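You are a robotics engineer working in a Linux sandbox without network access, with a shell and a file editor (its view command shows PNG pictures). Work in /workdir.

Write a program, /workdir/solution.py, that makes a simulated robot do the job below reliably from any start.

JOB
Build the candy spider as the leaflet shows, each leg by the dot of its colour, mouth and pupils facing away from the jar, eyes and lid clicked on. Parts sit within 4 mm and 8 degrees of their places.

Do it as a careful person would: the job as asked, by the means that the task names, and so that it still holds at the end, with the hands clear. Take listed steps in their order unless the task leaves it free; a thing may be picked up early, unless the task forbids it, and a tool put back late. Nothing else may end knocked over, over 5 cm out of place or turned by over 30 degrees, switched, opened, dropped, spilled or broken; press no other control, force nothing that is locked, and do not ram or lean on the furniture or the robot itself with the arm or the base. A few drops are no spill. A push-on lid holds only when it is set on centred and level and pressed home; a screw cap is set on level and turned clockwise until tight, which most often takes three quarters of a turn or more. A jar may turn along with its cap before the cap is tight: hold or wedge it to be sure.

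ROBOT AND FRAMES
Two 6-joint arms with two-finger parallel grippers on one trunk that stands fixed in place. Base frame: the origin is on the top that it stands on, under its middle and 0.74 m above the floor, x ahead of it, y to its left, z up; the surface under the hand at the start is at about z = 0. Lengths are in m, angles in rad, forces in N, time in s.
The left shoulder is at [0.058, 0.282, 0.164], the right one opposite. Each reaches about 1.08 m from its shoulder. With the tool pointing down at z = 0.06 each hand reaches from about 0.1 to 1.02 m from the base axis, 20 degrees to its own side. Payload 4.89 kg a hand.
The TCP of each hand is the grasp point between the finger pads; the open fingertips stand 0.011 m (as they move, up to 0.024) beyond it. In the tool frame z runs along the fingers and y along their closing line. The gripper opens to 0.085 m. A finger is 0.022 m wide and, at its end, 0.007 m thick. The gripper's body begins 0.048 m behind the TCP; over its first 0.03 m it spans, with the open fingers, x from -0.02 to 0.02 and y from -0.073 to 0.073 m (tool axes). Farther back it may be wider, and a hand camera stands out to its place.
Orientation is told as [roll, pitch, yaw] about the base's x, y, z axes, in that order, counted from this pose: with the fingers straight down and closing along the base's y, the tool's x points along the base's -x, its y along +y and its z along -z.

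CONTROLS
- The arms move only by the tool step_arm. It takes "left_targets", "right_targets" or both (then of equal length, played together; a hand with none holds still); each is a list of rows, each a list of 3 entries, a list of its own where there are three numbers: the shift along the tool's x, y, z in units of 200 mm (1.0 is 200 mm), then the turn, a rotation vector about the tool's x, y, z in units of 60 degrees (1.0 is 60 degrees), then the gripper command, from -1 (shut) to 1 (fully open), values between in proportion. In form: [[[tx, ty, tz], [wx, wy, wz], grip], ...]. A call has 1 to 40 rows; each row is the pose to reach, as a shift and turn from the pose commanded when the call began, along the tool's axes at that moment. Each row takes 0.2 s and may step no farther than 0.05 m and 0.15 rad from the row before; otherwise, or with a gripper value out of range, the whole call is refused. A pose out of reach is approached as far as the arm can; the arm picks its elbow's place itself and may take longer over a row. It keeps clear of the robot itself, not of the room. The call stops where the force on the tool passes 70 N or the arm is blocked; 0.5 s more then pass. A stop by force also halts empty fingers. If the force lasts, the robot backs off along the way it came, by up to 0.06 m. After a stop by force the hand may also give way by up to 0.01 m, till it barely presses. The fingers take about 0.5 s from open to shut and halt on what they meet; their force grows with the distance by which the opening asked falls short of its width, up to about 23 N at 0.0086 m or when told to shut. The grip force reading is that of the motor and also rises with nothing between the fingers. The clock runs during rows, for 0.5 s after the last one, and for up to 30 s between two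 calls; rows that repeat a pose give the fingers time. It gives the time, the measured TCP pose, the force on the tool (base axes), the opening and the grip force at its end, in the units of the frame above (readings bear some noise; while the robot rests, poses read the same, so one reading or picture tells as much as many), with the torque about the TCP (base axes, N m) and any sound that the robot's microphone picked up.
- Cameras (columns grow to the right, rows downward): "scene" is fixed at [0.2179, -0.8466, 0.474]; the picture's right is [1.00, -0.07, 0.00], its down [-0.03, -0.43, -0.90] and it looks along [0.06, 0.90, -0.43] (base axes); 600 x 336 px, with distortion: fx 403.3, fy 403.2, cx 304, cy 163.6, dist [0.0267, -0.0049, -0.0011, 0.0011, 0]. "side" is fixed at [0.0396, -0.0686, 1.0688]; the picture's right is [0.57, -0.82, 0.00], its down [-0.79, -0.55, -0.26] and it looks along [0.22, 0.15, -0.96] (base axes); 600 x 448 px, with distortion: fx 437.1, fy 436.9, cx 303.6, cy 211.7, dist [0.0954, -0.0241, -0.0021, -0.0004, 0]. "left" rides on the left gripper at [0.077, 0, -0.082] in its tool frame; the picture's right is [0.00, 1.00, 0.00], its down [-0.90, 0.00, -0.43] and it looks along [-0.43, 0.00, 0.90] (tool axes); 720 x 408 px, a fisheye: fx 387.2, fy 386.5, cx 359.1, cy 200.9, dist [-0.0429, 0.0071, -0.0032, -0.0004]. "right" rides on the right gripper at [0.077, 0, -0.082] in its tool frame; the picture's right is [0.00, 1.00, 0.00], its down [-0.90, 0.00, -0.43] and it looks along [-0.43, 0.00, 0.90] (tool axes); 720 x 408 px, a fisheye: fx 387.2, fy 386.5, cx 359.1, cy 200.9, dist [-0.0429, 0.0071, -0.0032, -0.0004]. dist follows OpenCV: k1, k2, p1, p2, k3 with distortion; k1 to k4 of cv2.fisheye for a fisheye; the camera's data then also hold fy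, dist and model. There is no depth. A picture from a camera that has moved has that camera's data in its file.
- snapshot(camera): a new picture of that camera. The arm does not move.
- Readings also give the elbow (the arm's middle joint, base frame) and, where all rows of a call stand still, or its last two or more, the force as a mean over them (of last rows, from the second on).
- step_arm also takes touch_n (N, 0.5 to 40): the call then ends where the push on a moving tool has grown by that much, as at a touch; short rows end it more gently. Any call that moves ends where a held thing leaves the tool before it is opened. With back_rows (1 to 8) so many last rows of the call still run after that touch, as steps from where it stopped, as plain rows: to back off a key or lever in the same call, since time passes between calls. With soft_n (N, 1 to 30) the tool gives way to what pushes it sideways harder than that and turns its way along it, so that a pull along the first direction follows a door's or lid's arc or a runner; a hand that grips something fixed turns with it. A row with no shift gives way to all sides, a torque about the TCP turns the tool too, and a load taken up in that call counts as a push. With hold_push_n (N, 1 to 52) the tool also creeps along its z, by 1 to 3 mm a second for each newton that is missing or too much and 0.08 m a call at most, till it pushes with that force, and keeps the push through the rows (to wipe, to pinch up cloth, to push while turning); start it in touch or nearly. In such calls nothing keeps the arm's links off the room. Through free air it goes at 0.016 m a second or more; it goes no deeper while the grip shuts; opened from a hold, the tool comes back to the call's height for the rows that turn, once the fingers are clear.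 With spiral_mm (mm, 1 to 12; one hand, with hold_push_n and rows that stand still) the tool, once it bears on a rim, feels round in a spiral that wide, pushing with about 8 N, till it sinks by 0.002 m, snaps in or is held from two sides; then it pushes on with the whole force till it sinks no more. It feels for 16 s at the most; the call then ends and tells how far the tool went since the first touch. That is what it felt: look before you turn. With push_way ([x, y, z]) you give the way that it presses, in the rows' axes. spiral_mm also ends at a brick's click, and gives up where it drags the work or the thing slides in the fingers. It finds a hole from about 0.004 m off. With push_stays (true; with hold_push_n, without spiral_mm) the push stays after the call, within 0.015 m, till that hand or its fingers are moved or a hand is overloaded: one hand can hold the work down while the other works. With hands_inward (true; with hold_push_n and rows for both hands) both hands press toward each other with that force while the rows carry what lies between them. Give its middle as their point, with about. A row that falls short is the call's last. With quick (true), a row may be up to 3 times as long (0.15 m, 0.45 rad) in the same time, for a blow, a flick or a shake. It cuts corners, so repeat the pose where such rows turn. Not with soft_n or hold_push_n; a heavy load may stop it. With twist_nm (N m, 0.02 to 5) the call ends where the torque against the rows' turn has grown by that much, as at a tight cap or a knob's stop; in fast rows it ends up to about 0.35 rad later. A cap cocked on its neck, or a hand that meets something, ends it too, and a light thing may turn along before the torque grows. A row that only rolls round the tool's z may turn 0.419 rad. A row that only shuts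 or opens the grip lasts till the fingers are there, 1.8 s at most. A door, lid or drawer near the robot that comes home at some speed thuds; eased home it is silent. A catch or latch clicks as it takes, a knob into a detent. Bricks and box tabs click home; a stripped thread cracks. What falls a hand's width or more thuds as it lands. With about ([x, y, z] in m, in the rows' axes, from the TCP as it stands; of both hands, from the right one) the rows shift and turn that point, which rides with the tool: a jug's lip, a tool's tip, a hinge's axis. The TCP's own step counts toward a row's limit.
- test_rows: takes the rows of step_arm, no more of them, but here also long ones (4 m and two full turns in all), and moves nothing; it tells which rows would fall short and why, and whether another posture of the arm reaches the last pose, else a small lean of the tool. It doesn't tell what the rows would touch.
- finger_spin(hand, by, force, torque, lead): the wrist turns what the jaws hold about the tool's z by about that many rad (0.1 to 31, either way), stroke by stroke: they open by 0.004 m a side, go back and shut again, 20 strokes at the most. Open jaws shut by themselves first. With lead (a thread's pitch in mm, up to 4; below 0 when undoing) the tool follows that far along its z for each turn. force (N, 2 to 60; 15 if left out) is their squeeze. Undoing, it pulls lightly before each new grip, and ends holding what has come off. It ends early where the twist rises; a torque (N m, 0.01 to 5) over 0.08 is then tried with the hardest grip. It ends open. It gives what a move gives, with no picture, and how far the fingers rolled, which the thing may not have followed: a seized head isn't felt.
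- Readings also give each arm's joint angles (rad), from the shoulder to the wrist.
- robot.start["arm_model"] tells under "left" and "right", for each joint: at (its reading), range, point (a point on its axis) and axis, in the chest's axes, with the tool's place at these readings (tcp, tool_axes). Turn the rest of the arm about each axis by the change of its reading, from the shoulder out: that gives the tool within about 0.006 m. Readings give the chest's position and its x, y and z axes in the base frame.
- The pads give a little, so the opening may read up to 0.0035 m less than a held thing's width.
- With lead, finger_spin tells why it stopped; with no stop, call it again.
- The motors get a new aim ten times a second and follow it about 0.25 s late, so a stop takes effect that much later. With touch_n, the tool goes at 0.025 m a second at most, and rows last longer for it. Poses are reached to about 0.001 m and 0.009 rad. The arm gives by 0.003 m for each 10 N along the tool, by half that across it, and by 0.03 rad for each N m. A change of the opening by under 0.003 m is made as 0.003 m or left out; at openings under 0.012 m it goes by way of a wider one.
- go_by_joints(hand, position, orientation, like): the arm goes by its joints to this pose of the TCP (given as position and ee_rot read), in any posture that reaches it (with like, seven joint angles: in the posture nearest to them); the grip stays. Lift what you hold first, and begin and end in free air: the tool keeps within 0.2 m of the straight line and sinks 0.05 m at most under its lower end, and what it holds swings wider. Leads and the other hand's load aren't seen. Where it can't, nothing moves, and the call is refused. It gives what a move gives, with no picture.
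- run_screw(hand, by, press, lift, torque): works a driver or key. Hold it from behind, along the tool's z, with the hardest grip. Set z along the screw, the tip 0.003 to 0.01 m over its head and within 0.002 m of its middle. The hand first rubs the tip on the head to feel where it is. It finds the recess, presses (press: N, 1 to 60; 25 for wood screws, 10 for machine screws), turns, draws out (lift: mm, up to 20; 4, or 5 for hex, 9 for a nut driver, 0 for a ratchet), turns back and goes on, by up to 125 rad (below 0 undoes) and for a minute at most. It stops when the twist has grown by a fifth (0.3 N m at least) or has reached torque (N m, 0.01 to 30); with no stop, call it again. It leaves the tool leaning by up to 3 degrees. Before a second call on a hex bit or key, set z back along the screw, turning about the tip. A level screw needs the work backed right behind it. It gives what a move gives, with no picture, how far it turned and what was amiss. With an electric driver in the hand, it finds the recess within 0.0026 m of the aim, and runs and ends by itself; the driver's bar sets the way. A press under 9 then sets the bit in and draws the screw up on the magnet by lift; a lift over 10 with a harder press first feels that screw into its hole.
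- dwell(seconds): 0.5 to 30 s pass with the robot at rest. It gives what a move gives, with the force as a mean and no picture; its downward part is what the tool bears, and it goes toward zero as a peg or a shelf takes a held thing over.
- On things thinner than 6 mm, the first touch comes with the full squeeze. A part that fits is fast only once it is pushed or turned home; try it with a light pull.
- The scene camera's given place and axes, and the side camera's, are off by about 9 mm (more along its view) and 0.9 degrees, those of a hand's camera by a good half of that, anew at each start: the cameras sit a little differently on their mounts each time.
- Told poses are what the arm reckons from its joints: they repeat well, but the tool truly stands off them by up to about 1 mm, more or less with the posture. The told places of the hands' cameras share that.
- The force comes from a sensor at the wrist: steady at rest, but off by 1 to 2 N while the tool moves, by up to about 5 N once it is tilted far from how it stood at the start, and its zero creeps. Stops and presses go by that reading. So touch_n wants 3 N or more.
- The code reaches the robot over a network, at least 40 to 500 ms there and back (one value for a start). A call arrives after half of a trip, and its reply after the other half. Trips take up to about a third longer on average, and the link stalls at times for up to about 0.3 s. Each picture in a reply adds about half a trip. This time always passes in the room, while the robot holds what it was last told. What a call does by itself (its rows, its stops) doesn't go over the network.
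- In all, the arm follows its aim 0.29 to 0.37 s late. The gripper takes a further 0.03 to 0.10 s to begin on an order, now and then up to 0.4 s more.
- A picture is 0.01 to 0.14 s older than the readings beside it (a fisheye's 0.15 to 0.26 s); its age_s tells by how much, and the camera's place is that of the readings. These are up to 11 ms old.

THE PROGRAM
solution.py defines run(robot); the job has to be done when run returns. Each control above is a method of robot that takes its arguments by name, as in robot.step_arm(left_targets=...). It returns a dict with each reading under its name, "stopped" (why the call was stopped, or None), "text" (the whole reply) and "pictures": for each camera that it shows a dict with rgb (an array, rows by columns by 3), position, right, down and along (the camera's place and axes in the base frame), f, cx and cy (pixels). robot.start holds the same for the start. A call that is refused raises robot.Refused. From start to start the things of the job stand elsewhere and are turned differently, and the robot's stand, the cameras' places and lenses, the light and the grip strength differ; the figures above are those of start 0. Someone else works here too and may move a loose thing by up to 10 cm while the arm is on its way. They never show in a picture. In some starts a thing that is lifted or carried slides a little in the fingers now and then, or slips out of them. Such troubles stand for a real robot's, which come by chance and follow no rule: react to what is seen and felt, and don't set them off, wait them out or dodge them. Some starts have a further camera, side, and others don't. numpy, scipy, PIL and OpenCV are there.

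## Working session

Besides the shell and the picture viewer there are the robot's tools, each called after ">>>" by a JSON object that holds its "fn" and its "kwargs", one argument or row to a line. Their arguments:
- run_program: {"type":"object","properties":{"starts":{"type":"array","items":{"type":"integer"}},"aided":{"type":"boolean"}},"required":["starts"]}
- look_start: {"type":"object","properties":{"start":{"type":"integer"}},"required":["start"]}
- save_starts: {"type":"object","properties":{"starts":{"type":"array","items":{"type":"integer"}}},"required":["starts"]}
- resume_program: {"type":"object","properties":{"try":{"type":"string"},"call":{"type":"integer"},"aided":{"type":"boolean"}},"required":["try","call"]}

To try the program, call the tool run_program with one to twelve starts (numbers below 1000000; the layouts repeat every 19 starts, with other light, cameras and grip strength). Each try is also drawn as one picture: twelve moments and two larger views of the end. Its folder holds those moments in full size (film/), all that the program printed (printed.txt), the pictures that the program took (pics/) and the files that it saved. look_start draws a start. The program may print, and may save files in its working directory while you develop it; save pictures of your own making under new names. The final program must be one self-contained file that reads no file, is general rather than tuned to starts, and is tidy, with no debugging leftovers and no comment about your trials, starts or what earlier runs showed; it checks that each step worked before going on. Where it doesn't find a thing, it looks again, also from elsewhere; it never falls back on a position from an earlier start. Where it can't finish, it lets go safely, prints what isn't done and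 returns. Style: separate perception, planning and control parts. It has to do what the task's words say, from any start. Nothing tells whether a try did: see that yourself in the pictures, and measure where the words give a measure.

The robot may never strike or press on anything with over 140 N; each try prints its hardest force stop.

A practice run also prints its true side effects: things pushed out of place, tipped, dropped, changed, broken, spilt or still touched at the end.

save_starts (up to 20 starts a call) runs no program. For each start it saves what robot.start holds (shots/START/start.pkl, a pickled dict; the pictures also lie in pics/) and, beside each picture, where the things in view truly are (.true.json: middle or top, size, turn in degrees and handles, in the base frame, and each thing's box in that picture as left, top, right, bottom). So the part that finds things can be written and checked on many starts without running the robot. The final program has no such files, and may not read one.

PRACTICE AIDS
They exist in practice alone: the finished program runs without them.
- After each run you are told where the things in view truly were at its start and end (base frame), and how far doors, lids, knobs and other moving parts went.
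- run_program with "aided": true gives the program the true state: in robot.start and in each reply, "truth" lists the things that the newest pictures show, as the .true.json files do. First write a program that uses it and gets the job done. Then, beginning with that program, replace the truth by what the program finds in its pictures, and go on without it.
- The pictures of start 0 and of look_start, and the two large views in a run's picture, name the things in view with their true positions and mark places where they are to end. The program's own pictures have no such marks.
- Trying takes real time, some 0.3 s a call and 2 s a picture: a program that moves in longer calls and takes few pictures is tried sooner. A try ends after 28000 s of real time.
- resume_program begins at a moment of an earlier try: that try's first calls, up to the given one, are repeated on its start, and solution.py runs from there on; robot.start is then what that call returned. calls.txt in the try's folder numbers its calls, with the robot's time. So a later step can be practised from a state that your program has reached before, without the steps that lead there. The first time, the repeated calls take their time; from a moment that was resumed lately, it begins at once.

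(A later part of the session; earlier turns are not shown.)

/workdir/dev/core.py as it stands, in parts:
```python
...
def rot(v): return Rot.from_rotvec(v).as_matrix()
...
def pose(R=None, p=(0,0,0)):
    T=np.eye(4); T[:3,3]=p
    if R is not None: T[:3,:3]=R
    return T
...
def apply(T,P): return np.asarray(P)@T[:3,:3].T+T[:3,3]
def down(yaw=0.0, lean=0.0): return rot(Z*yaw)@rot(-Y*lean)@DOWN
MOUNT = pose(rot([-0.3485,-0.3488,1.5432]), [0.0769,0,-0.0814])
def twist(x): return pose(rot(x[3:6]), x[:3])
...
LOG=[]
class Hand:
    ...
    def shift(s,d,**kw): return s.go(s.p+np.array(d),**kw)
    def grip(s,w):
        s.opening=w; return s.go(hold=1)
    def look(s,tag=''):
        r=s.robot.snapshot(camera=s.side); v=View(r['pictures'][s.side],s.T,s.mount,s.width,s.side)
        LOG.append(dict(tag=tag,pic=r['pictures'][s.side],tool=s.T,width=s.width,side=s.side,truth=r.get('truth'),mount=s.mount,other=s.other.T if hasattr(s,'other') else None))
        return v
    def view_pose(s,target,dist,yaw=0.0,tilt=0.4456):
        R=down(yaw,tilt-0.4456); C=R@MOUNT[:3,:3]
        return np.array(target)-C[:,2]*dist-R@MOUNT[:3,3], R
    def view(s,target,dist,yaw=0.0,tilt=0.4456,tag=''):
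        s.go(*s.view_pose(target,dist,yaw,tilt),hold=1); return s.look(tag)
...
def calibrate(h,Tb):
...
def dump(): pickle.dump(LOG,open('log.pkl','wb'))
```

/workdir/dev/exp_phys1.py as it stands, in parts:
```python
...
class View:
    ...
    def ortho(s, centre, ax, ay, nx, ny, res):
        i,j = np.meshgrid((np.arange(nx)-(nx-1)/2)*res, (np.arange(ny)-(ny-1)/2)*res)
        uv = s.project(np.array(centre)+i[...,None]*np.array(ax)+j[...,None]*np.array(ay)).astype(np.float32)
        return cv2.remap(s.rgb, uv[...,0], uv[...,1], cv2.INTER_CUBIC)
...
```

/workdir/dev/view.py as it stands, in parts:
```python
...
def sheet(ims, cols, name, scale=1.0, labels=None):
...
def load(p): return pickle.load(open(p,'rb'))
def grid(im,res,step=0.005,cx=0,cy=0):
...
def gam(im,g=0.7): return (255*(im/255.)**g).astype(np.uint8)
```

```bash
cd /workdir; sed -n 120,150p runs/007_start1/solution.py
```

```text
    try: go(robot,L,R)
    finally: dump()
TIP=lambda w: np.interp(w,[0,0.022,0.04,0.06,0.085],[0.024,0.024,0.0225,0.019,0.011])
def go(robot,L,R):
    B=np.array(truth(robot,'spider body')[0]['centre'])+[-0.014,0,0.011]
    L.mount=MOUNT@twist(np.r_[np.array([0.6218,5.7357,3.7112])/1000,np.radians([-0.4891,-0.4147,0.2585])])
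    R.mount=MOUNT@twist(np.r_[np.array([-0.512,-1.9337,-2.3114])/1000,np.radians([-0.5207,0.1289,-0.5564])])
    L.go([0.40,0.35,0.35]); R.go([0.35,-0.35,0.35])
    S=np.array([0.40,-0.02,0.2])
    def inspect(tag,c,open_w,yaw,shut,yaws,leans=(),dist=0.2):
        L.go([0.45,0.5,0.3],down(0))
        R.go([c[0],c[1],0.2],down(yaw)); R.grip(open_w); R.go(c,v=0.02); R.look(tag+'_pre'); R.grip(0); R.look(tag+'_grip'); T0=R.T
        R.shift([0,0,0.03],v=0.01); R.go([c[0],c[1],0.2]); R.go(S,down(0)); R.look(tag+'_own')
        L.go([0.42,0.25,0.25],down(-1.57,0.5)); L.view(S+[0,0,-0.02],dist,-1.57,1.5,tag)
        for y in yaws:
            R.go(S,down(y),hold=1); L.look(tag)
        for y,l in leans:
            R.go(S,rot(X*l)@down(y),hold=1); L.look(tag)
        R.go(S,down(0))
        L.go([0.42,0.25,0.25],down(-1.57,0.5)); L.go([0.45,0.5,0.3],down(0))
        R.go([c[0],c[1],0.2],down(yaw)); R.go(T0[:3,3]+[0,0,0.03],T0[:3,:3]); R.exact(T0[:3,3]+[0,0,0.02],T0[:3,:3]); R.shift([0,0,-0.021],v=0.004,touch_n=5); R.grip(open_w); R.shift([0,0,0.1]); R.look(tag+'_after')
        R.go([c[0],c[1],0.25],down(0))
    inspect('lid',np.array([0.338,-0.415,0.0295]),0.065,0,0,(0.8,),((0,0.9),))
    inspect('jar',np.array([0.514,-0.291,0.055]),0.08,0,0,(0.8,-0.8),((0,0.6),),0.22)
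    inspect('eye',np.array([0.531,0.327,0.034]),0.045,0,0,(0.4,-0.4,1.57),((0,0.6),(0,1.1)),0.17)
    inspect('short',np.array([0.384,-0.221,0.083]),0.032,-1.571,0,(0.8,1.57,-0.8),((0,0.9),),0.22)
    inspect('long',np.array([0.384,0.205,0.096]),0.032,1.571,0,(0.8,1.57,-0.8),((0,0.9),),0.22)
    inspect('head',np.array([0.222,0.32,0.048]),0.07,0.0,0,(0.8,1.57,-0.8,-1.57),((1.57,0.6),),0.2)
```

```bash
cd /workdir; cat dev/core.py > solution.py; cat >> solution.py <<'EOF'
def run(robot):
    L,R=Hand(robot,'left'),Hand(robot,'right'); L.other=R; R.other=L
    try: go(robot,L,R)
    finally: dump()
def tru(h,name,tag=''):
    h.look(tag); t=[t for t in LOG[-1]['truth'] if t['name'] in name]; print('TRUTH',[(t['name'],t['centre'],t['yaw'],t['tilt']) for t in t]); return t
def go(robot,L,R):
    L.go([0.40,0.40,0.35]); R.go([0.35,-0.50,0.35])
    Tb=pose(None,[0.304,-0.11,0.028])
    Tb=calibrate(R,Tb); R.go([0.35,-0.50,0.35],down())
    Tb=calibrate(L,Tb)
    H=np.array([0.277,0.256,0.042])
    L.go([0.35,0.2,0.3])
    for yaw,tilt,d in ((0,0.0,0.16),(0,0.5,0.16),(-1.4,0.0,0.16),(-1.4,0.5,0.16),(-1.4,1.0,0.22),(-2.6,0.6,0.18),(-2.6,1.0,0.22),(-1.4,0.5,0.16)):
        p,Rm=L.view_pose(H,d,yaw,tilt)
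        if p[2]<0.12: print('low',p); p[2]=0.12
        L.go(p,Rm,hold=1); L.look('headview')
    a=np.radians(-80)
    L.go([H[0],H[1],0.2],down(a)); L.grip(0.07); L.go(H+[0,0,0.04],down(a)); L.go(H+[0,0,0.008],down(a),v=0.01); tru(L,['spider head'],'head_pre'); L.grip(0); tru(L,['spider head'],'head_grip')
    S=np.array([0.40,0.0,0.2])
    L.shift([0,0,0.03],v=0.01); L.shift([0,0,0.12]); L.go(S,down(0)); tru(L,['spider head'],'head_own')
    R.go([0.42,-0.3,0.25],down(1.57,0.5)); R.view(S+[0,0,-0.01],0.19,1.57,1.5,'head')
    for y in (0.8,1.57,-0.8,-1.57):
        L.go(S,down(y),hold=1); R.look('head')
    L.go(S,rot(-X*0.7)@down(0),hold=1); R.look('head'); L.go(S,down(0))
    R.go([0.42,-0.3,0.25],down(1.57,0.5)); R.go([0.35,-0.5,0.35],down(0))
    c=apply(Tb,[-0.064,0,0]); 
    L.go([c[0],c[1],0.2],down(-1.571)); L.go([c[0],c[1],0.05+0.022+0.006],down(-1.571)); L.look('head_hover')
    L.shift([0,0,-0.022],v=0.004,touch_n=4); tru(L,['spider head','spider body'])
    if L.p[2]>0.066:
        L.go(hold=2,hold_push_n=6,spiral_mm=4); tru(L,['spider head','spider body'])
    L.grip(0.07); L.go([c[0],c[1],0.2]); tru(L,['spider head','spider body'])
    for yaw,tilt,d in ((-1.57,0.0,0.14),(-1.57,0.5,0.16),(0,0.0,0.14),(0,0.5,0.16),(1.57,0.5,0.16),(0,0.9,0.2)):
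        L.view(c+[0,0,0.04],d,yaw,tilt,'headin')
    L.go([c[0],c[1],0.25],down())
EOF
```

```text
(no output)
```

>>> {"fn": "run_program", "kwargs": {
  "starts": [2],
  "aided": true
}}

```text
start 2: the program ran to its end; ended at 159 s after 108 calls; force stops 0; side effects: none; picture: runs/010_start2/film.png
truly, at the start (base frame, m): spider body middle [0.318, -0.11, 0.017], turned -90.0 degrees; long spider leg middle [0.214, 0.12, 0.051], turned 90.0 degrees; short spider leg middle [0.214, -0.33, 0.044], turned -90.0 degrees; short spider leg middle [0.274, -0.33, 0.044], turned -90.0 degrees; long spider leg middle [0.274, 0.12, 0.051], turned 90.0 degrees; long spider leg middle [0.334, 0.12, 0.051], turned 90.0 degrees; short spider leg middle [0.334, -0.33, 0.044], turned -90.0 degrees; short spider leg middle [0.394, -0.33, 0.044], turned -90.0 degrees; long spider leg middle [0.394, 0.12, 0.051], turned 90.0 degrees; spider head middle [0.277, 0.256, 0.04], turned -80.0 degrees; globe jar middle [0.395, -0.496, 0.044], turned 125.0 degrees; googly eye middle [0.352, 0.208, 0.017], turned -130.0 degrees; googly eye middle [0.482, 0.159, 0.017], turned 65.0 degrees; cobweb lid middle [0.242, -0.446, 0.014], turned -143.0 degrees; candy spider leaflet middle [0.594, -0.11, 0.133], turned -90.0 degrees
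truly, at the end (base frame, m): spider body middle [0.31, -0.108, 0.017], turned -93.0 degrees; long spider leg middle [0.214, 0.12, 0.051], turned 90.0 degrees; short spider leg middle [0.214, -0.33, 0.044], turned -90.0 degrees; short spider leg middle [0.274, -0.33, 0.044], turned -90.0 degrees; long spider leg middle [0.274, 0.12, 0.051], turned 90.0 degrees; long spider leg middle [0.334, 0.12, 0.051], turned 90.0 degrees; short spider leg middle [0.334, -0.33, 0.044], turned -90.0 degrees; short spider leg middle [0.394, -0.33, 0.044], turned -90.0 degrees; long spider leg middle [0.394, 0.12, 0.051], turned 90.0 degrees; spider head middle [0.232, -0.104, 0.046], turned -92.0 degrees; globe jar middle [0.395, -0.496, 0.044], turned 125.0 degrees; googly eye middle [0.352, 0.208, 0.017], turned -130.0 degrees; googly eye middle [0.482, 0.159, 0.017], turned 65.0 degrees; cobweb lid middle [0.242, -0.446, 0.014], turned -143.0 degrees; spider board middle [0.324, -0.11, 0.014], turned -90.0 degrees; candy spider leaflet middle [0.594, -0.11, 0.133], turned -90.0 degrees
ft t=111.8 [0.4004 0.0003 0.2004] [0.002, 0.005, 0.002] F [ 0.   0.8 -0.7] M [-0.12 -0.02 -0.01] w 0.0475 27.3   
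right t=113.5 [ 0.419  -0.2999  0.2502] [-0.001, -0.509, 1.566] F [-0.6 -0.1 -0.2] M [ 0.01 -0.08 -0.05] w 0.0852 0.0   
right t=116.5 [ 0.3513 -0.4993  0.3515] [-0.007, 0.0, -0.004] F [ 0.1 -0.2  0.6] M [ 0.03  0.01 -0.01] w 0.0852 0.1   
left t=119.6 [ 0.2386 -0.1094  0.1995] [0.0, -0.007, -1.574] F [ 0.7  0.6 -0.9] M [-0.08  0.1   0.  ] w 0.0475 27.8   
left t=120.9 [ 0.2401 -0.1096  0.0778] [0.002, 0.0, -1.574] F [ 0.6  1.  -0.5] M [-0.14  0.09 -0.01] w 0.0475 27.9   
left t=122.4 [ 0.2396 -0.1097  0.0696] [0.002, 0.0, -1.574] F [ 0.4  0.6 -1.3] M [-0.11  0.11  0.  ] w 0.0475 28.2 stopped in row 4 (left hand): the force on the tool changed by as much as was asked; the commanded pose now lies on the row's line, as far along as the tool got  {'touch_n': 4}
TRUTH [('spider body', [0.319, -0.11, 0.017], -90.0, 0), ('spider head', [0.24, -0.11, 0.06], -91.0, 1)]
left t=138.6 [ 0.2318 -0.1034  0.0562] [-0.002, -0.005, -1.583] F [-2.8 -6.   8.6] M [-0.23  0.18  0.  ] w 0.0475 27.8  ['the left tool went since the first touch: [-0.0082, 0.0062, -0.0001]'] {'hold_push_n': 6, 'spiral_mm': 4}
TRUTH [('spider body', [0.31, -0.108, 0.017], -93.0, 0), ('spider head', [0.232, -0.104, 0.046], -91.0, 1)]
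left t=140.4 [ 0.2319 -0.1034  0.0563] [-0.002, -0.005, -1.583] F [0.3 0.1 0.2] M [-0.02  0.04  0.01] w 0.0701 0.1   
left t=141.9 [ 0.2387 -0.1083  0.1967] [0.0, 0.004, -1.583] F [ 0.2  0.9 -0.7] M [-0.11  0.03  0.  ] w 0.0701 0.0   
TRUTH [('spider body', [0.31, -0.108, 0.017], -93.0, 0), ('spider head', [0.232, -0.104, 0.046], -92.0, 0)]
left t=143.6 [ 0.2404 -0.1447  0.1018] [0.0, 0.449, -1.573] F [-1.1  0.9  0.2] M [-0.1  -0.1  -0.06] w 0.0701 0.0   
left t=145.4 [ 0.2398 -0.1143  0.1311] [0.004, -0.059, -1.569] F [ 0.2  0.2 -0.3] M [-0.04  0.01  0.  ] w 0.0701 0.1   
left t=148.8 [ 0.2747 -0.1097  0.1003] [0.002, 0.452, 0.003] F [-1.   0.6 -0.3] M [-0.13 -0.12  0.06] w 0.0701 0.0   
left t=150.6 [ 0.2438 -0.1099  0.1314] [-0.004, -0.058, -0.007] F [-0.3  1.2 -0.1] M [-0.18 -0.05  0.  ] w 0.0701 0.1   
left t=153.9 [ 0.2393 -0.1052  0.1308] [-0.002, -0.056, 1.572] F [ 0.4  0.  -0.1] M [ 0.02  0.07 -0.01] w 0.0701 0.0   
left t=157.3 [ 0.1889 -0.1101  0.153 ] [0.0, -0.45, 0.006] F [ 1.4  0.4 -0.5] M [-0.02  0.15 -0.03] w 0.0701 0.1   
left t=159.0 [ 0.2385 -0.1095  0.2511] [-0.003, -0.005, -0.002] F [-0.1  0.6 -0.8] M [-0.1  -0.01 -0.02] w 0.0701 0.0
```

```bash
cd /workdir; grep -n "CAL\|TRUTH\|low\|SHORT" runs/010_start2/printed.txt; cat > /tmp/a.py <<'EOF'
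import sys; sys.path.insert(0,'dev')
from view import *
L=load('runs/010_start2/log.pkl')
idx=[i for i,e in enumerate(L) if e['tag']!='cal']
print([(i,L[i]['tag']) for i in idx])
sheet([L[i]['pic']['rgb'][:,130:590] for i in idx[:17]],5,'a',0.8,[f"{i} {L[i]['tag']}" for i in idx[:17]])
sheet([L[i]['pic']['rgb'][:,130:590] for i in idx[17:]],4,'b',0.8,[f"{i} {L[i]['tag']}" for i in idx[17:]])
EOF
python /tmp/a.py
```

```text
12:CAL right [  1.7105  -4.0377 -10.1221] [-0.874   0.6918 -0.5154] [ 304.0487 -109.9292   28.4917] -0.12034573866954494 rms 0.38319611750820703 [0.26 0.31 0.33 0.08 0.06 0.05 0.06 0.06 0.28 0.13]
19:   SHORT [ 0.1576 -0.1098  0.1936]
25:CAL left [-2.5028  0.3503 -8.2035] [-0.2861  0.1876 -0.2031] [ 303.7374 -109.9815   27.7473] -0.10122577240153027 rms 0.19772207125278768 [0.28 0.35 0.34 0.09 0.07 0.05 0.06 0.06 0.28 0.12]
28:low [0.3115 0.2561 0.0954]
30:low [0.2817 0.2561 0.1054]
32:low [0.2829 0.222  0.0954]
34:low [0.2778 0.2514 0.1054]
37:   SHORT [0.264  0.3317 0.1323]
40:low [0.2778 0.2514 0.1054]
46:TRUTH [('spider head', [0.277, 0.256, 0.04], -80.0, 0)]
48:TRUTH [('spider head', [0.277, 0.256, 0.04], -81.0, 1)]
52:TRUTH [('spider head', [0.4, -0.001, 0.189], -1.0, 0)]
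66:TRUTH [('spider body', [0.319, -0.11, 0.017], -90.0, 0), ('spider head', [0.24, -0.11, 0.06], -91.0, 1)]
68:TRUTH [('spider body', [0.31, -0.108, 0.017], -93.0, 0), ('spider head', [0.232, -0.104, 0.046], -91.0, 1)]
71:TRUTH [('spider body', [0.31, -0.108, 0.017], -93.0, 0), ('spider head', [0.232, -0.104, 0.046], -92.0, 0)]
[(18, 'headview'), (19, 'headview'), (20, 'headview'), (21, 'headview'), (22, 'headview'), (23, 'headview'), (24, 'headview'), (25, 'headview'), (26, 'head_pre'), (27, 'head_grip'), (28, 'head_own'), (29, 'head'), (30, 'head'), (31, 'head'), (32, 'head'), (33, 'head'), (34, 'head'), (35, 'head_hover'), (36, ''), (37, ''), (38, ''), (39, 'headin'), (40, 'headin'), (41, 'headin'), (42, 'headin'), (43, 'headin'), (44, 'headin')]
```

View /workdir/v/a.png

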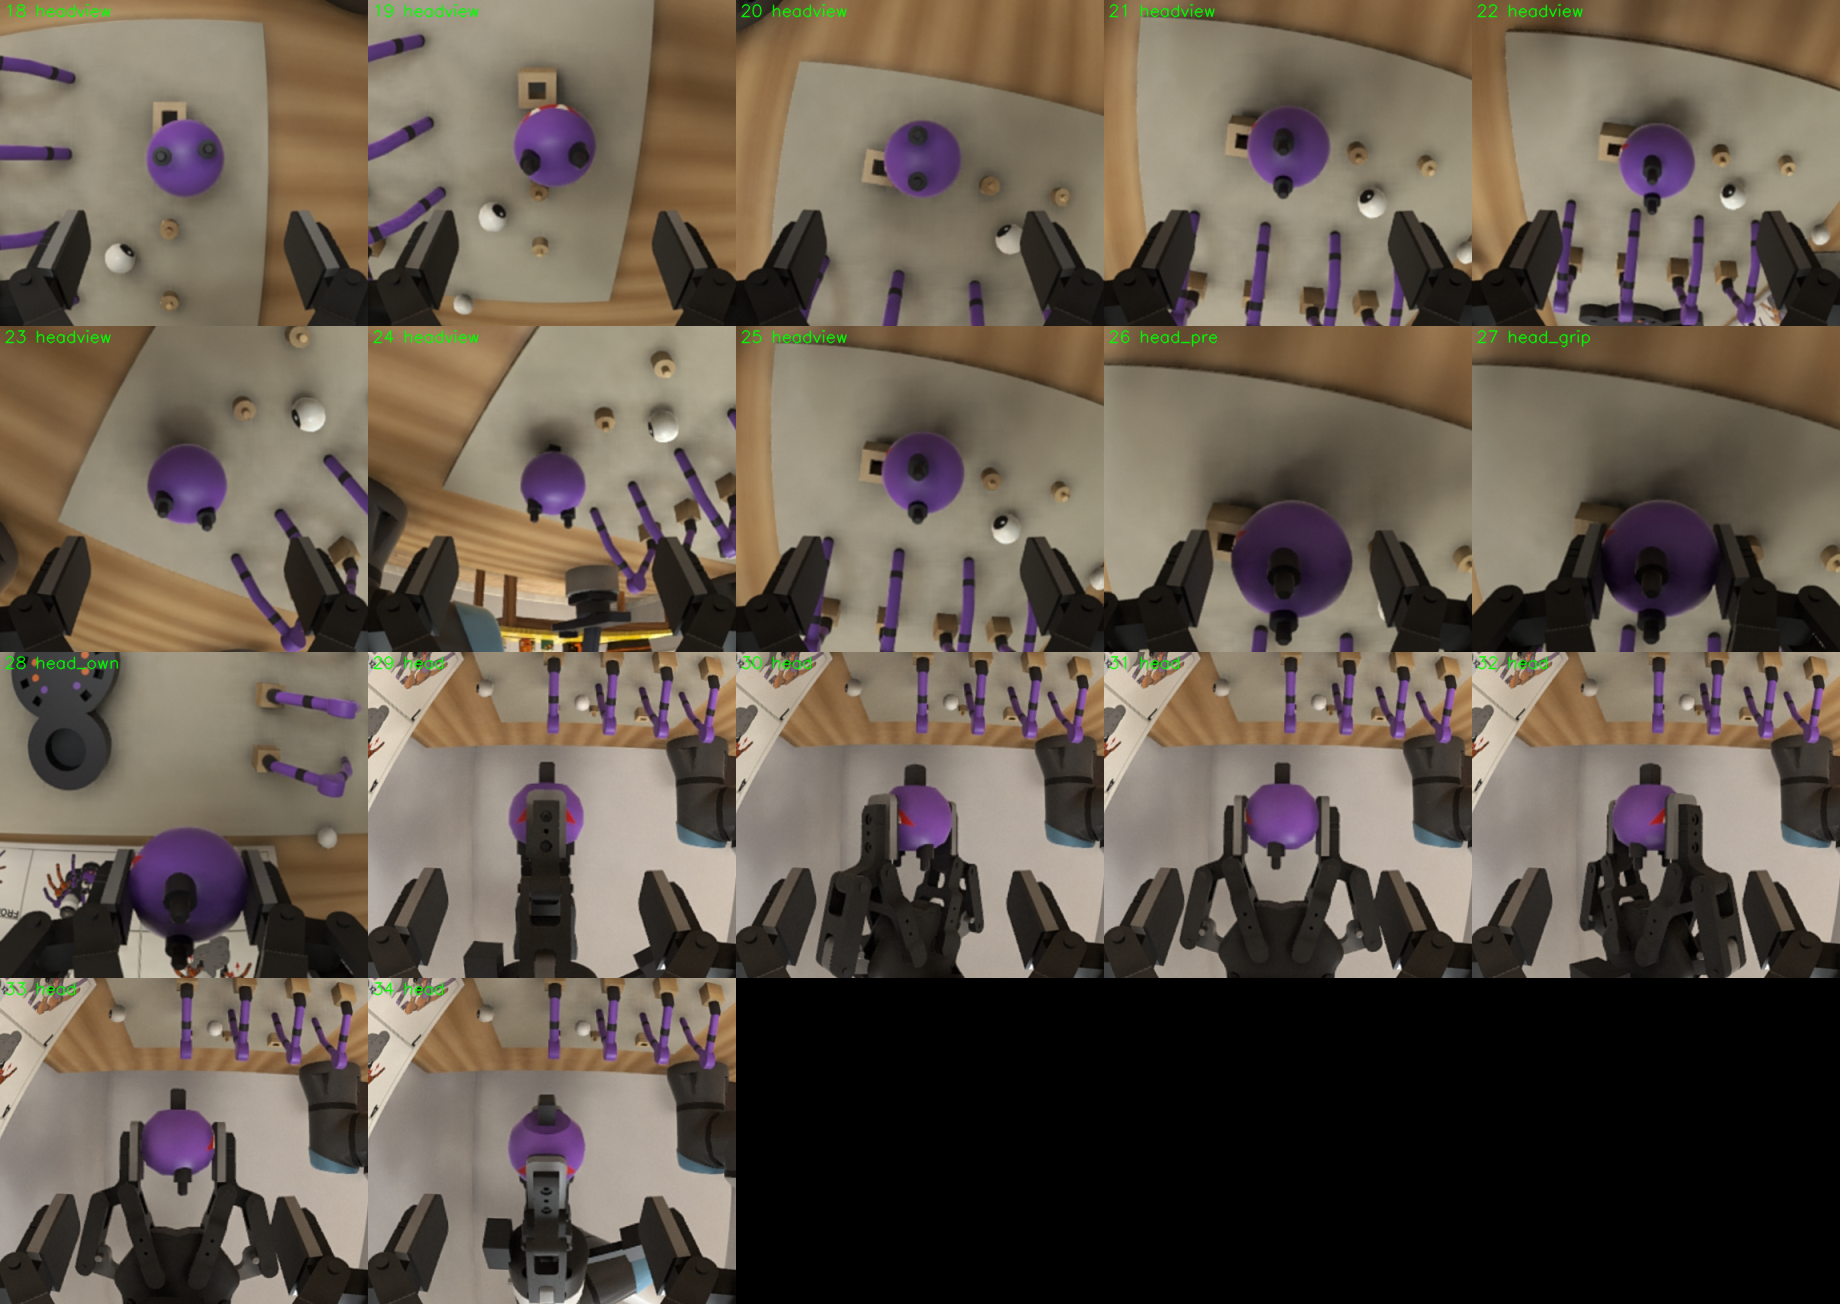

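View /workdir/v/b.png

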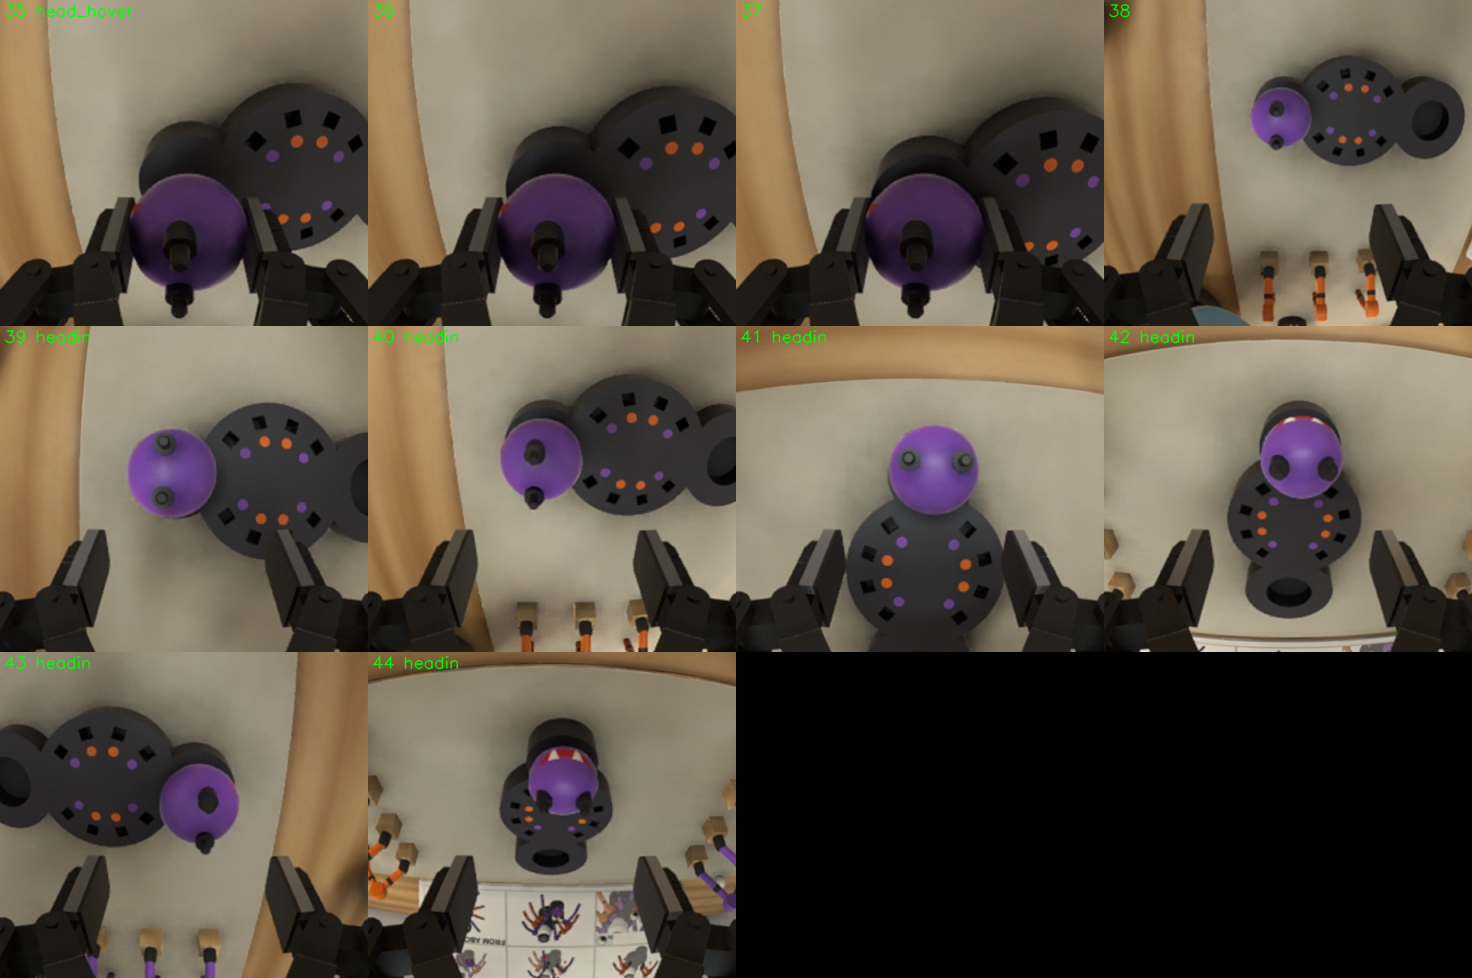

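```bash
cd /workdir; cat > /tmp/a.py <<'EOF'
import sys; sys.path.insert(0,'dev')
from view import *; from core import *
L=load('runs/010_start2/log.pkl')
def V(e): return View(e['pic'],e['tool'],e['mount'],e['width'],e['side'])
ims=[]
for i in (29,31,33):
    e=L[i]; v=V(e); c=e['other'][:3,3]+[0,0,-0.008]
    ims.append(grid(gam(v.ortho(c,X,-Z,560,760,0.000125),0.6),0.000125))
    print(e['other'][:3,3], v.p)
sheet(ims,3,'a')
EOF
python /tmp/a.py
```

```text
[ 0.3994 -0.0008  0.1991] [ 0.399  -0.2001  0.2005]
[0.4002 0.0002 0.1997] [ 0.399  -0.2001  0.2005]
[ 0.4003 -0.0003  0.1996] [ 0.399  -0.2001  0.2005]
```

View /workdir/v/a.png

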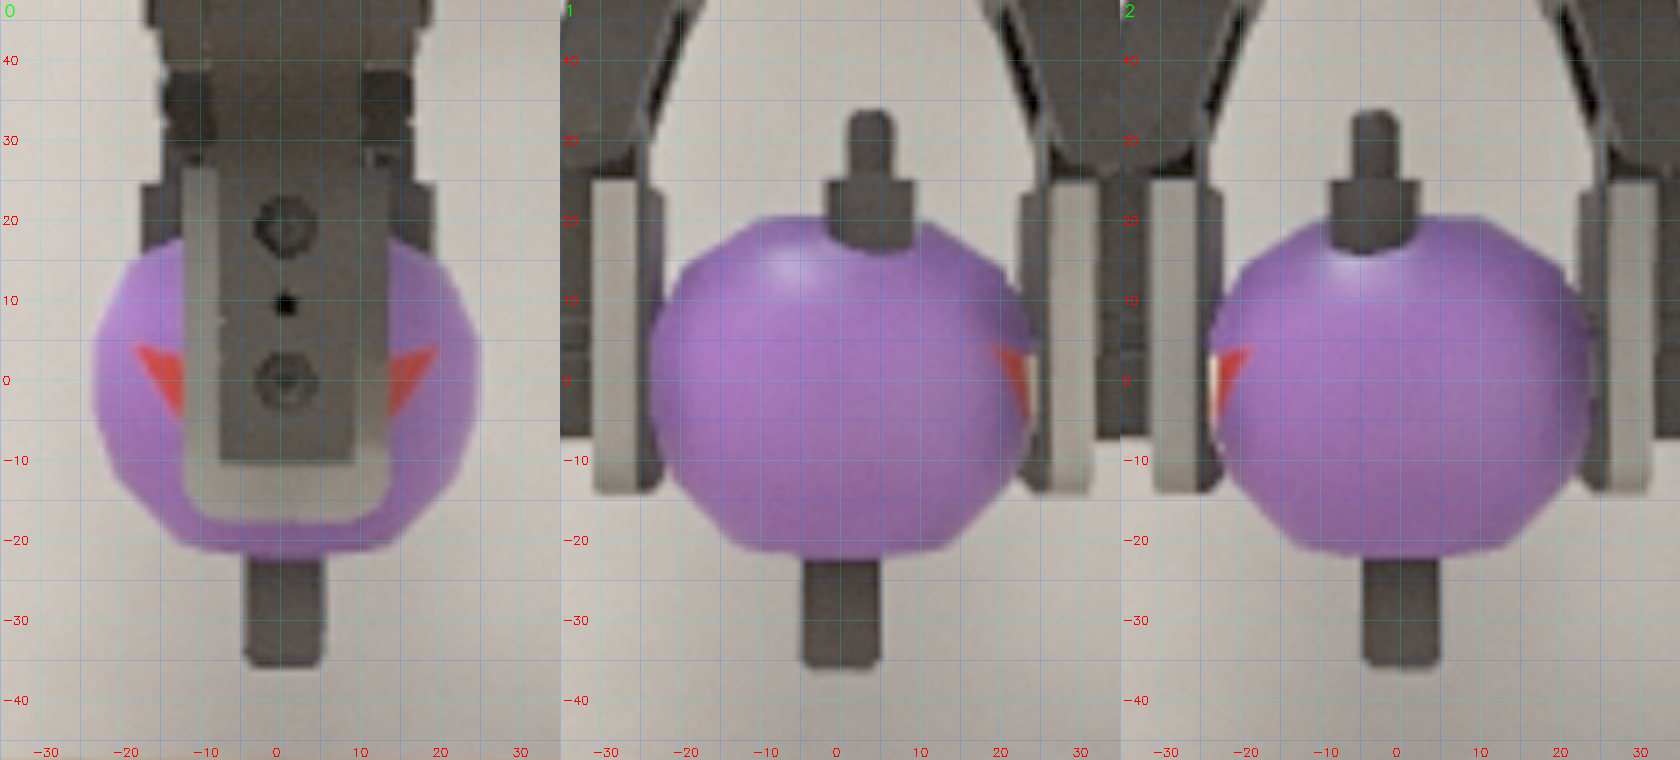

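```bash
cd /workdir; cat > /tmp/a.py <<'EOF'
import sys; sys.path.insert(0,'dev')
from view import *; from core import *
L=load('runs/010_start2/log.pkl')
def V(e): return View(e['pic'],e['tool'],e['mount'],e['width'],e['side'])
ims=[]
for i in (39,41):
    v=V(L[i]); ims.append(grid(gam(v.ortho([0.232,-0.104,0.028+0.049],X,-Y,480,480,0.000125),0.6),0.000125))
v=V(L[44]); ims.append(grid(gam(v.ortho([0.232-0.022,-0.104,0.028+0.021],-Y,-Z,480,480,0.000125),0.6),0.000125))
L=load('runs/007_start1/log.pkl')
for i in (18,19,20,21,22,23):
    e=L[i]; v=V(e); c=apply(e['other'],[0,0,0.017])
    ims.append(grid(gam(v.ortho(c,X,-Z,480,480,0.0000833),0.9),0.0000833))
for i in range(15,25): print(i,[(t['centre'],t['yaw'],t['tilt']) for t in L[i]['truth'] if t['name']=='googly eye'])
sheet(ims,3,'a')
EOF
python /tmp/a.py
```

```text
15 [([0.39, 0.412, 0.017], 73.0, 0), ([0.531, 0.327, 0.017], 179.0, 0)]
16 [([0.39, 0.412, 0.017], 73.0, 0), ([0.531, 0.327, 0.017], 179.0, 0)]
17 [([0.39, 0.412, 0.017], 73.0, 0), ([0.401, -0.02, 0.185], 179.0, 1)]
18 [([0.39, 0.412, 0.017], 73.0, 0), ([0.401, -0.02, 0.185], 179.0, 1)]
19 [([0.39, 0.412, 0.017], 73.0, 0), ([0.399, -0.021, 0.182], -158.0, 1)]
20 [([0.39, 0.412, 0.017], 73.0, 0), ([0.4, -0.021, 0.182], 156.0, 0)]
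21 [([0.39, 0.412, 0.017], 73.0, 0), ([0.4, -0.021, 0.182], -92.0, 1)]
22 [([0.39, 0.412, 0.017], 73.0, 0), ([0.399, -0.011, 0.186], 180.0, 34)]
23 [([0.39, 0.412, 0.017], 73.0, 0), ([0.399, -0.005, 0.192], 180.0, 62)]
24 [([0.39, 0.412, 0.017], 73.0, 0), ([0.531, 0.326, 0.017], 179.0, 0)]
```

View /workdir/v/a.png

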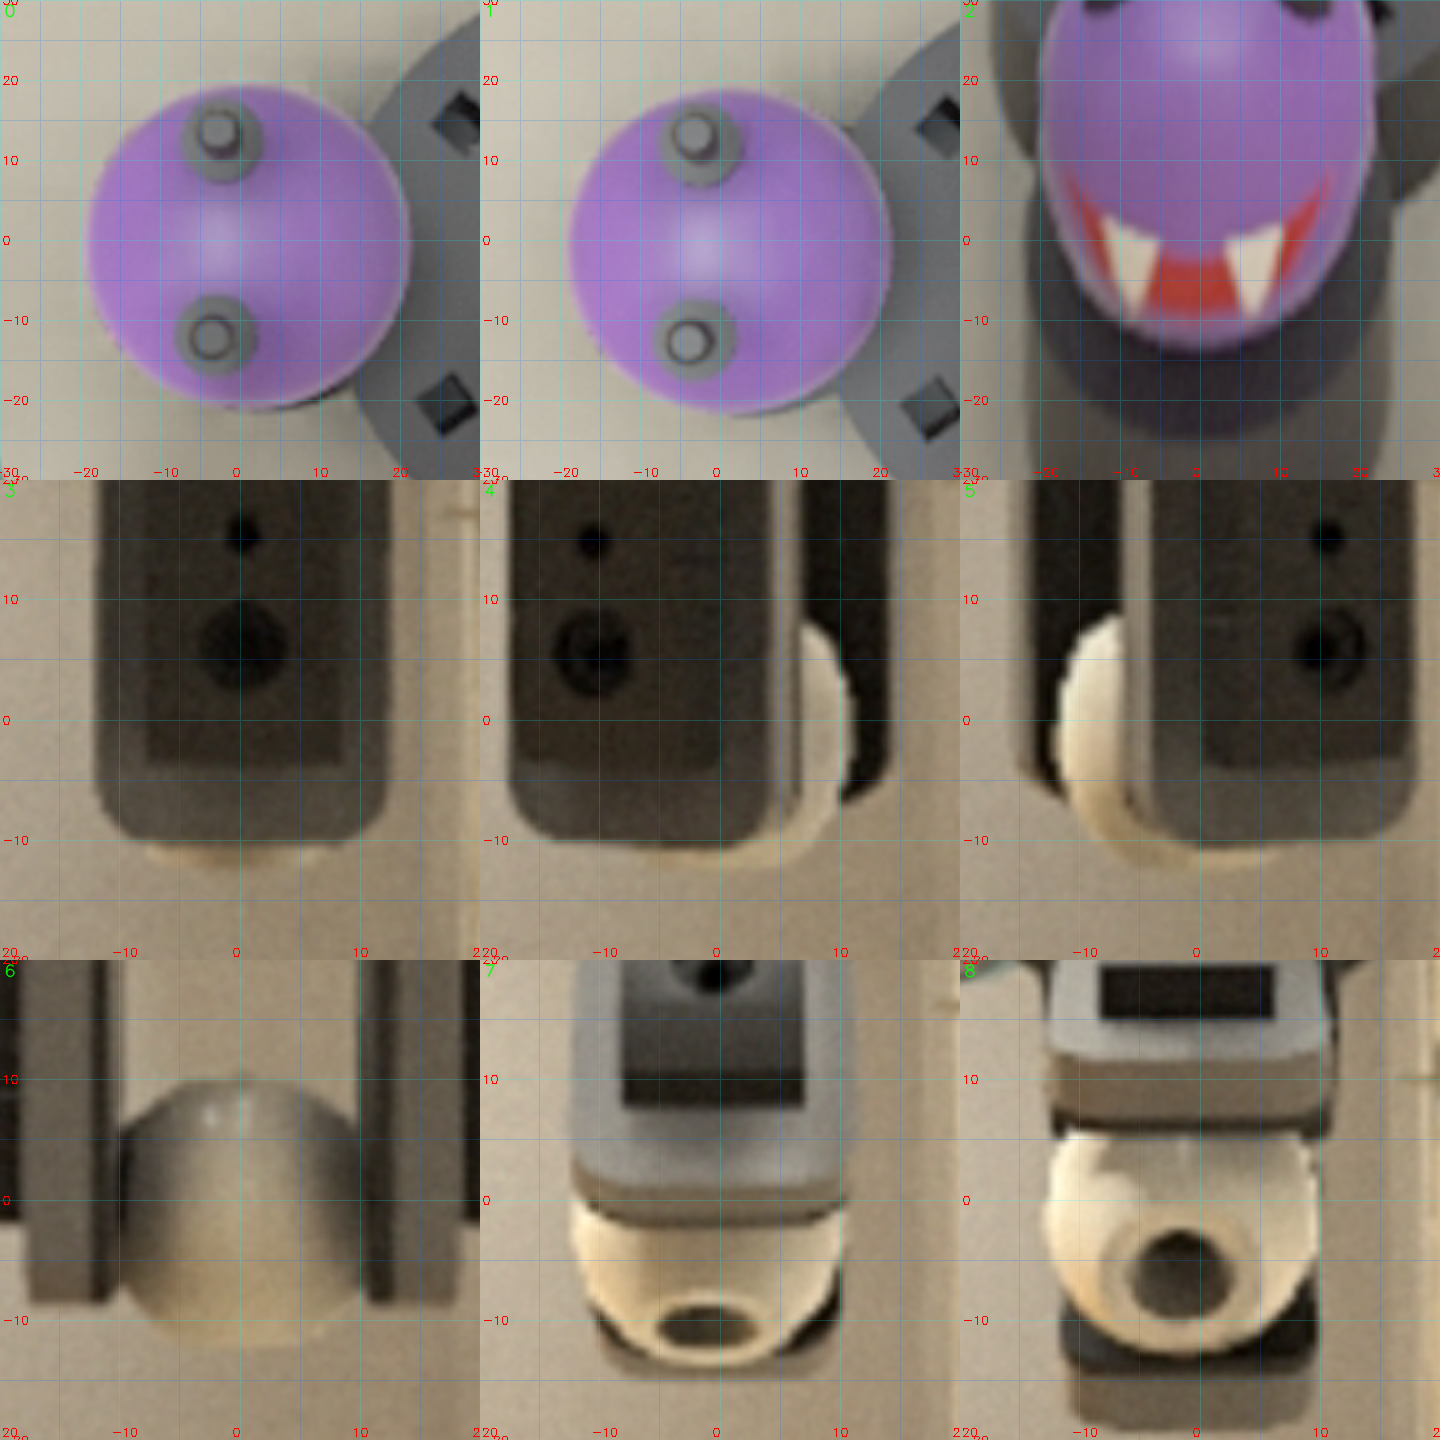

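```bash
cd /workdir; tail -3 runs/010_start2/calls.txt; cat dev/core.py > solution.py; cat >> solution.py <<'EOF'
def run(robot):
    L,R=Hand(robot,'left'),Hand(robot,'right'); L.other=R; R.other=L
    try: go(robot,L,R)
    finally: dump()
def tru(h,name,tag=''):
    h.look(tag); t=[t for t in LOG[-1]['truth'] if t['name'] in name]; print('TRUTH',[(t['name'],t['centre'],t['yaw'],t['tilt']) for t in t]); return t
def go(robot,L,R):
    L.mount=MOUNT@twist(np.r_[np.array([-2.5028,0.3503,-8.2035])/1000,np.radians([-0.2861,0.1876,-0.2031])])
    N=['googly eye','spider head','spider body']
    for E,a,S in (([0.352,0.208,0.017],-130,[0.2294,-0.0914]),([0.482,0.159,0.017],65,[0.2286+0.0012,-0.1163-0.0012])):
        E=np.array(E); a=np.radians(a)
        L.go([E[0],E[1],0.2],down()); L.go(None,down(a)); L.grip(0.04); L.go(E+[0,0,0.05],down(a)); L.go(E+[0,0,0.018],down(a),v=0.01); tru(L,N,'pre'); L.grip(0); tru(L,N,'grip')
        L.shift([0,0,0.03],v=0.01); L.shift([0,0,0.13]); L.go([S[0],S[1],0.2],down(-1.571)); L.go([S[0],S[1],0.118],down(-1.571)); tru(L,N,'hover')
        L.go([S[0],S[1],0.100],down(-1.571),v=0.004,touch_n=4); tru(L,N)
        for f in (6,10,14,18,22,26):
            r=L.go(hold=4,hold_push_n=f); tru(L,N)
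            if 'heard' in r['text']: break
        L.shift([0,0,0.002],v=0.001,touch_n=5); tru(L,N)
        L.grip(0.035); L.shift([0,0,0.1]); tru(L,N)
    c=np.array([0.229,-0.104,0.084])
    for yaw,tilt,d in ((0,0.0,0.12),(0,0.5,0.14),(0,0.9,0.16)):
        L.view(c,d,yaw,tilt,'done')
    print('twist test')
    L.go([S[0],S[1],0.2],down(-1.571)); L.go([0.2286,-0.1163,0.13],down(-1.571)); L.go([0.2286,-0.1163,0.102],down(-1.571),v=0.01,touch_n=5); L.grip(0); L.go(None,down(-1.571+0.2),hold=1); tru(L,N); L.grip(0.035); L.shift([0,0,0.1]); tru(L,N)
EOF
```

```text
106 157.3 s step_arm
107 157.5 s snapshot
108 159.0 s step_arm
```

>>> {"fn": "resume_program", "kwargs": {
  "try": "010_start2",
  "call": 107,
  "aided": true
}}

```text
start 2: the program ran to its end; ended at 242 s after 73 calls; force stops 0; side effects: none; picture: runs/011_start2/film.png
truly, at the start (base frame, m): spider body middle [0.318, -0.11, 0.017], turned -90.0 degrees; long spider leg middle [0.214, 0.12, 0.051], turned 90.0 degrees; short spider leg middle [0.214, -0.33, 0.044], turned -90.0 degrees; short spider leg middle [0.274, -0.33, 0.044], turned -90.0 degrees; long spider leg middle [0.274, 0.12, 0.051], turned 90.0 degrees; long spider leg middle [0.334, 0.12, 0.051], turned 90.0 degrees; short spider leg middle [0.334, -0.33, 0.044], turned -90.0 degrees; short spider leg middle [0.394, -0.33, 0.044], turned -90.0 degrees; long spider leg middle [0.394, 0.12, 0.051], turned 90.0 degrees; spider head middle [0.277, 0.256, 0.04], turned -80.0 degrees; globe jar middle [0.395, -0.496, 0.044], turned 125.0 degrees; googly eye middle [0.352, 0.208, 0.017], turned -130.0 degrees; googly eye middle [0.482, 0.159, 0.017], turned 65.0 degrees; cobweb lid middle [0.242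, -0.446, 0.014], turned -143.0 degrees; candy spider leaflet middle [0.594, -0.11, 0.133], turned -90.0 degrees
truly, at the end (base frame, m): spider body middle [0.311, -0.108, 0.017], turned -93.0 degrees; long spider leg middle [0.214, 0.12, 0.051], turned 90.0 degrees; short spider leg middle [0.214, -0.33, 0.044], turned -90.0 degrees; short spider leg middle [0.274, -0.33, 0.044], turned -90.0 degrees; long spider leg middle [0.274, 0.12, 0.051], turned 90.0 degrees; long spider leg middle [0.334, 0.12, 0.051], turned 90.0 degrees; short spider leg middle [0.334, -0.33, 0.044], turned -90.0 degrees; short spider leg middle [0.394, -0.33, 0.044], turned -90.0 degrees; long spider leg middle [0.394, 0.12, 0.051], turned 90.0 degrees; spider head middle [0.232, -0.104, 0.046], turned -91.0 degrees; globe jar middle [0.395, -0.496, 0.044], turned 125.0 degrees; googly eye middle [0.229, -0.091, 0.083], turned -90.0 degrees; googly eye middle [0.229, -0.117, 0.083], turned -79.0 degrees; cobweb lid middle [0.242, -0.446, 0.014], turned -143.0 degrees; spider board middle [0.324, -0.11, 0.014], turned -90.0 degrees; candy spider leaflet middle [0.594, -0.11, 0.133], turned -90.0 degrees
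), ('googly eye', [0.23, -0.119, 0.083], -89.0, 2)]
left t=220.7 [ 0.2298 -0.1184  0.093 ] [-0.002, 0.0, -1.569] F [-2.  -0.4 12.1] M [0.   0.11 0.01] w 0.0216 27.7   {'touch_n': 5}
TRUTH [('spider body', [0.311, -0.108, 0.017], -93.0, 0), ('spider head', [0.233, -0.105, 0.047], -91.0, 2), ('googly eye', [0.23, -0.093, 0.084], -90.0, 2), ('googly eye', [0.23, -0.119, 0.083], -89.0, 2)]
left t=222.5 [ 0.2298 -0.1183  0.0931] [-0.003, 0.0, -1.569] F [0.4 0.1 0.2] M [-0.03  0.07  0.02] w 0.0355 0.0   
left t=223.8 [ 0.2291 -0.1172  0.1891] [-0.002, -0.002, -1.569] F [ 0.1  0.  -1.2] M [-0.01  0.01  0.  ] w 0.0355 0.2   
   SHORT [ 0.2298 -0.1183  0.1931]
TRUTH [('spider body', [0.311, -0.108, 0.017], -93.0, 0), ('spider head', [0.232, -0.104, 0.046], -91.0, 0), ('googly eye', [0.229, -0.091, 0.083], -90.0, 0), ('googly eye', [0.229, -0.117, 0.083], -90.0, 0)]
left t=227.2 [ 0.2635 -0.104   0.0974] [0.002, 0.443, 0.002] F [-1.5  0.4  0.1] M [-0.07 -0.2   0.04] w 0.0355 0.1   
left t=229.0 [ 0.2438 -0.104   0.1298] [-0.005, -0.054, 0.004] F [ 0.2  0.6 -1.2] M [-0.07  0.03 -0.03] w 0.0355 0.1   
left t=230.5 [ 0.2087 -0.1038  0.1436] [0.009, -0.454, -0.009] F [ 1.   0.1 -0.2] M [ 0.02  0.14 -0.01] w 0.0355 0.0   
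twist test
left t=233.7 [ 0.2292 -0.1166  0.2003] [-0.002, 0.0, -1.569] F [-0.2  0.5 -0.7] M [-0.05 -0.04  0.01] w 0.0355 0.2   
left t=234.8 [ 0.2295 -0.117   0.1299] [-0.001, 0.002, -1.567] F [ 0.2 -0.2 -0.8] M [0.04 0.04 0.02] w 0.0355 0.0   
left t=236.6 [ 0.2286 -0.1166  0.1018] [0.0, 0.0, -1.576] F [0.  0.7 0.3] M [-0.1   0.    0.01] w 0.0355 0.2   {'touch_n': 5}
left t=237.9 [ 0.2285 -0.1167  0.1019] [-0.002, -0.002, -1.576] F [-0.4  0.5  0.6] M [-0.11  0.    0.01] w 0.0221 27.8   
left t=239.1 [ 0.2285 -0.1166  0.102 ] [0.005, -0.003, -1.367] F [ 0.4  0.5 -0.3] M [-0.07  0.03 -0.02] w 0.0221 27.6   
TRUTH [('spider body', [0.311, -0.108, 0.017], -93.0, 0), ('spider head', [0.232, -0.104, 0.046], -89.0, 0), ('googly eye', [0.229, -0.091, 0.083], -88.0, 0), ('googly eye', [0.229, -0.117, 0.083], -78.0, 0)]
left t=240.5 [ 0.2286 -0.1166  0.102 ] [0.005, -0.003, -1.367] F [ 0.2  0.5 -0.1] M [-0.07  0.01  0.  ] w 0.0348 0.0   
left t=241.8 [ 0.2285 -0.1167  0.2021] [0.005, -0.005, -1.367] F [-0.7  0.7 -0.7] M [-0.1  -0.11 -0.02] w 0.0348 0.0   
TRUTH [('spider body', [0.311, -0.108, 0.017], -93.0, 0), ('spider head', [0.232, -0.104, 0.046], -91.0, 0), ('googly eye', [0.229, -0.091, 0.083], -90.0, 0), ('googly eye', [0.229, -0.117, 0.083], -79.0, 0)]
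```

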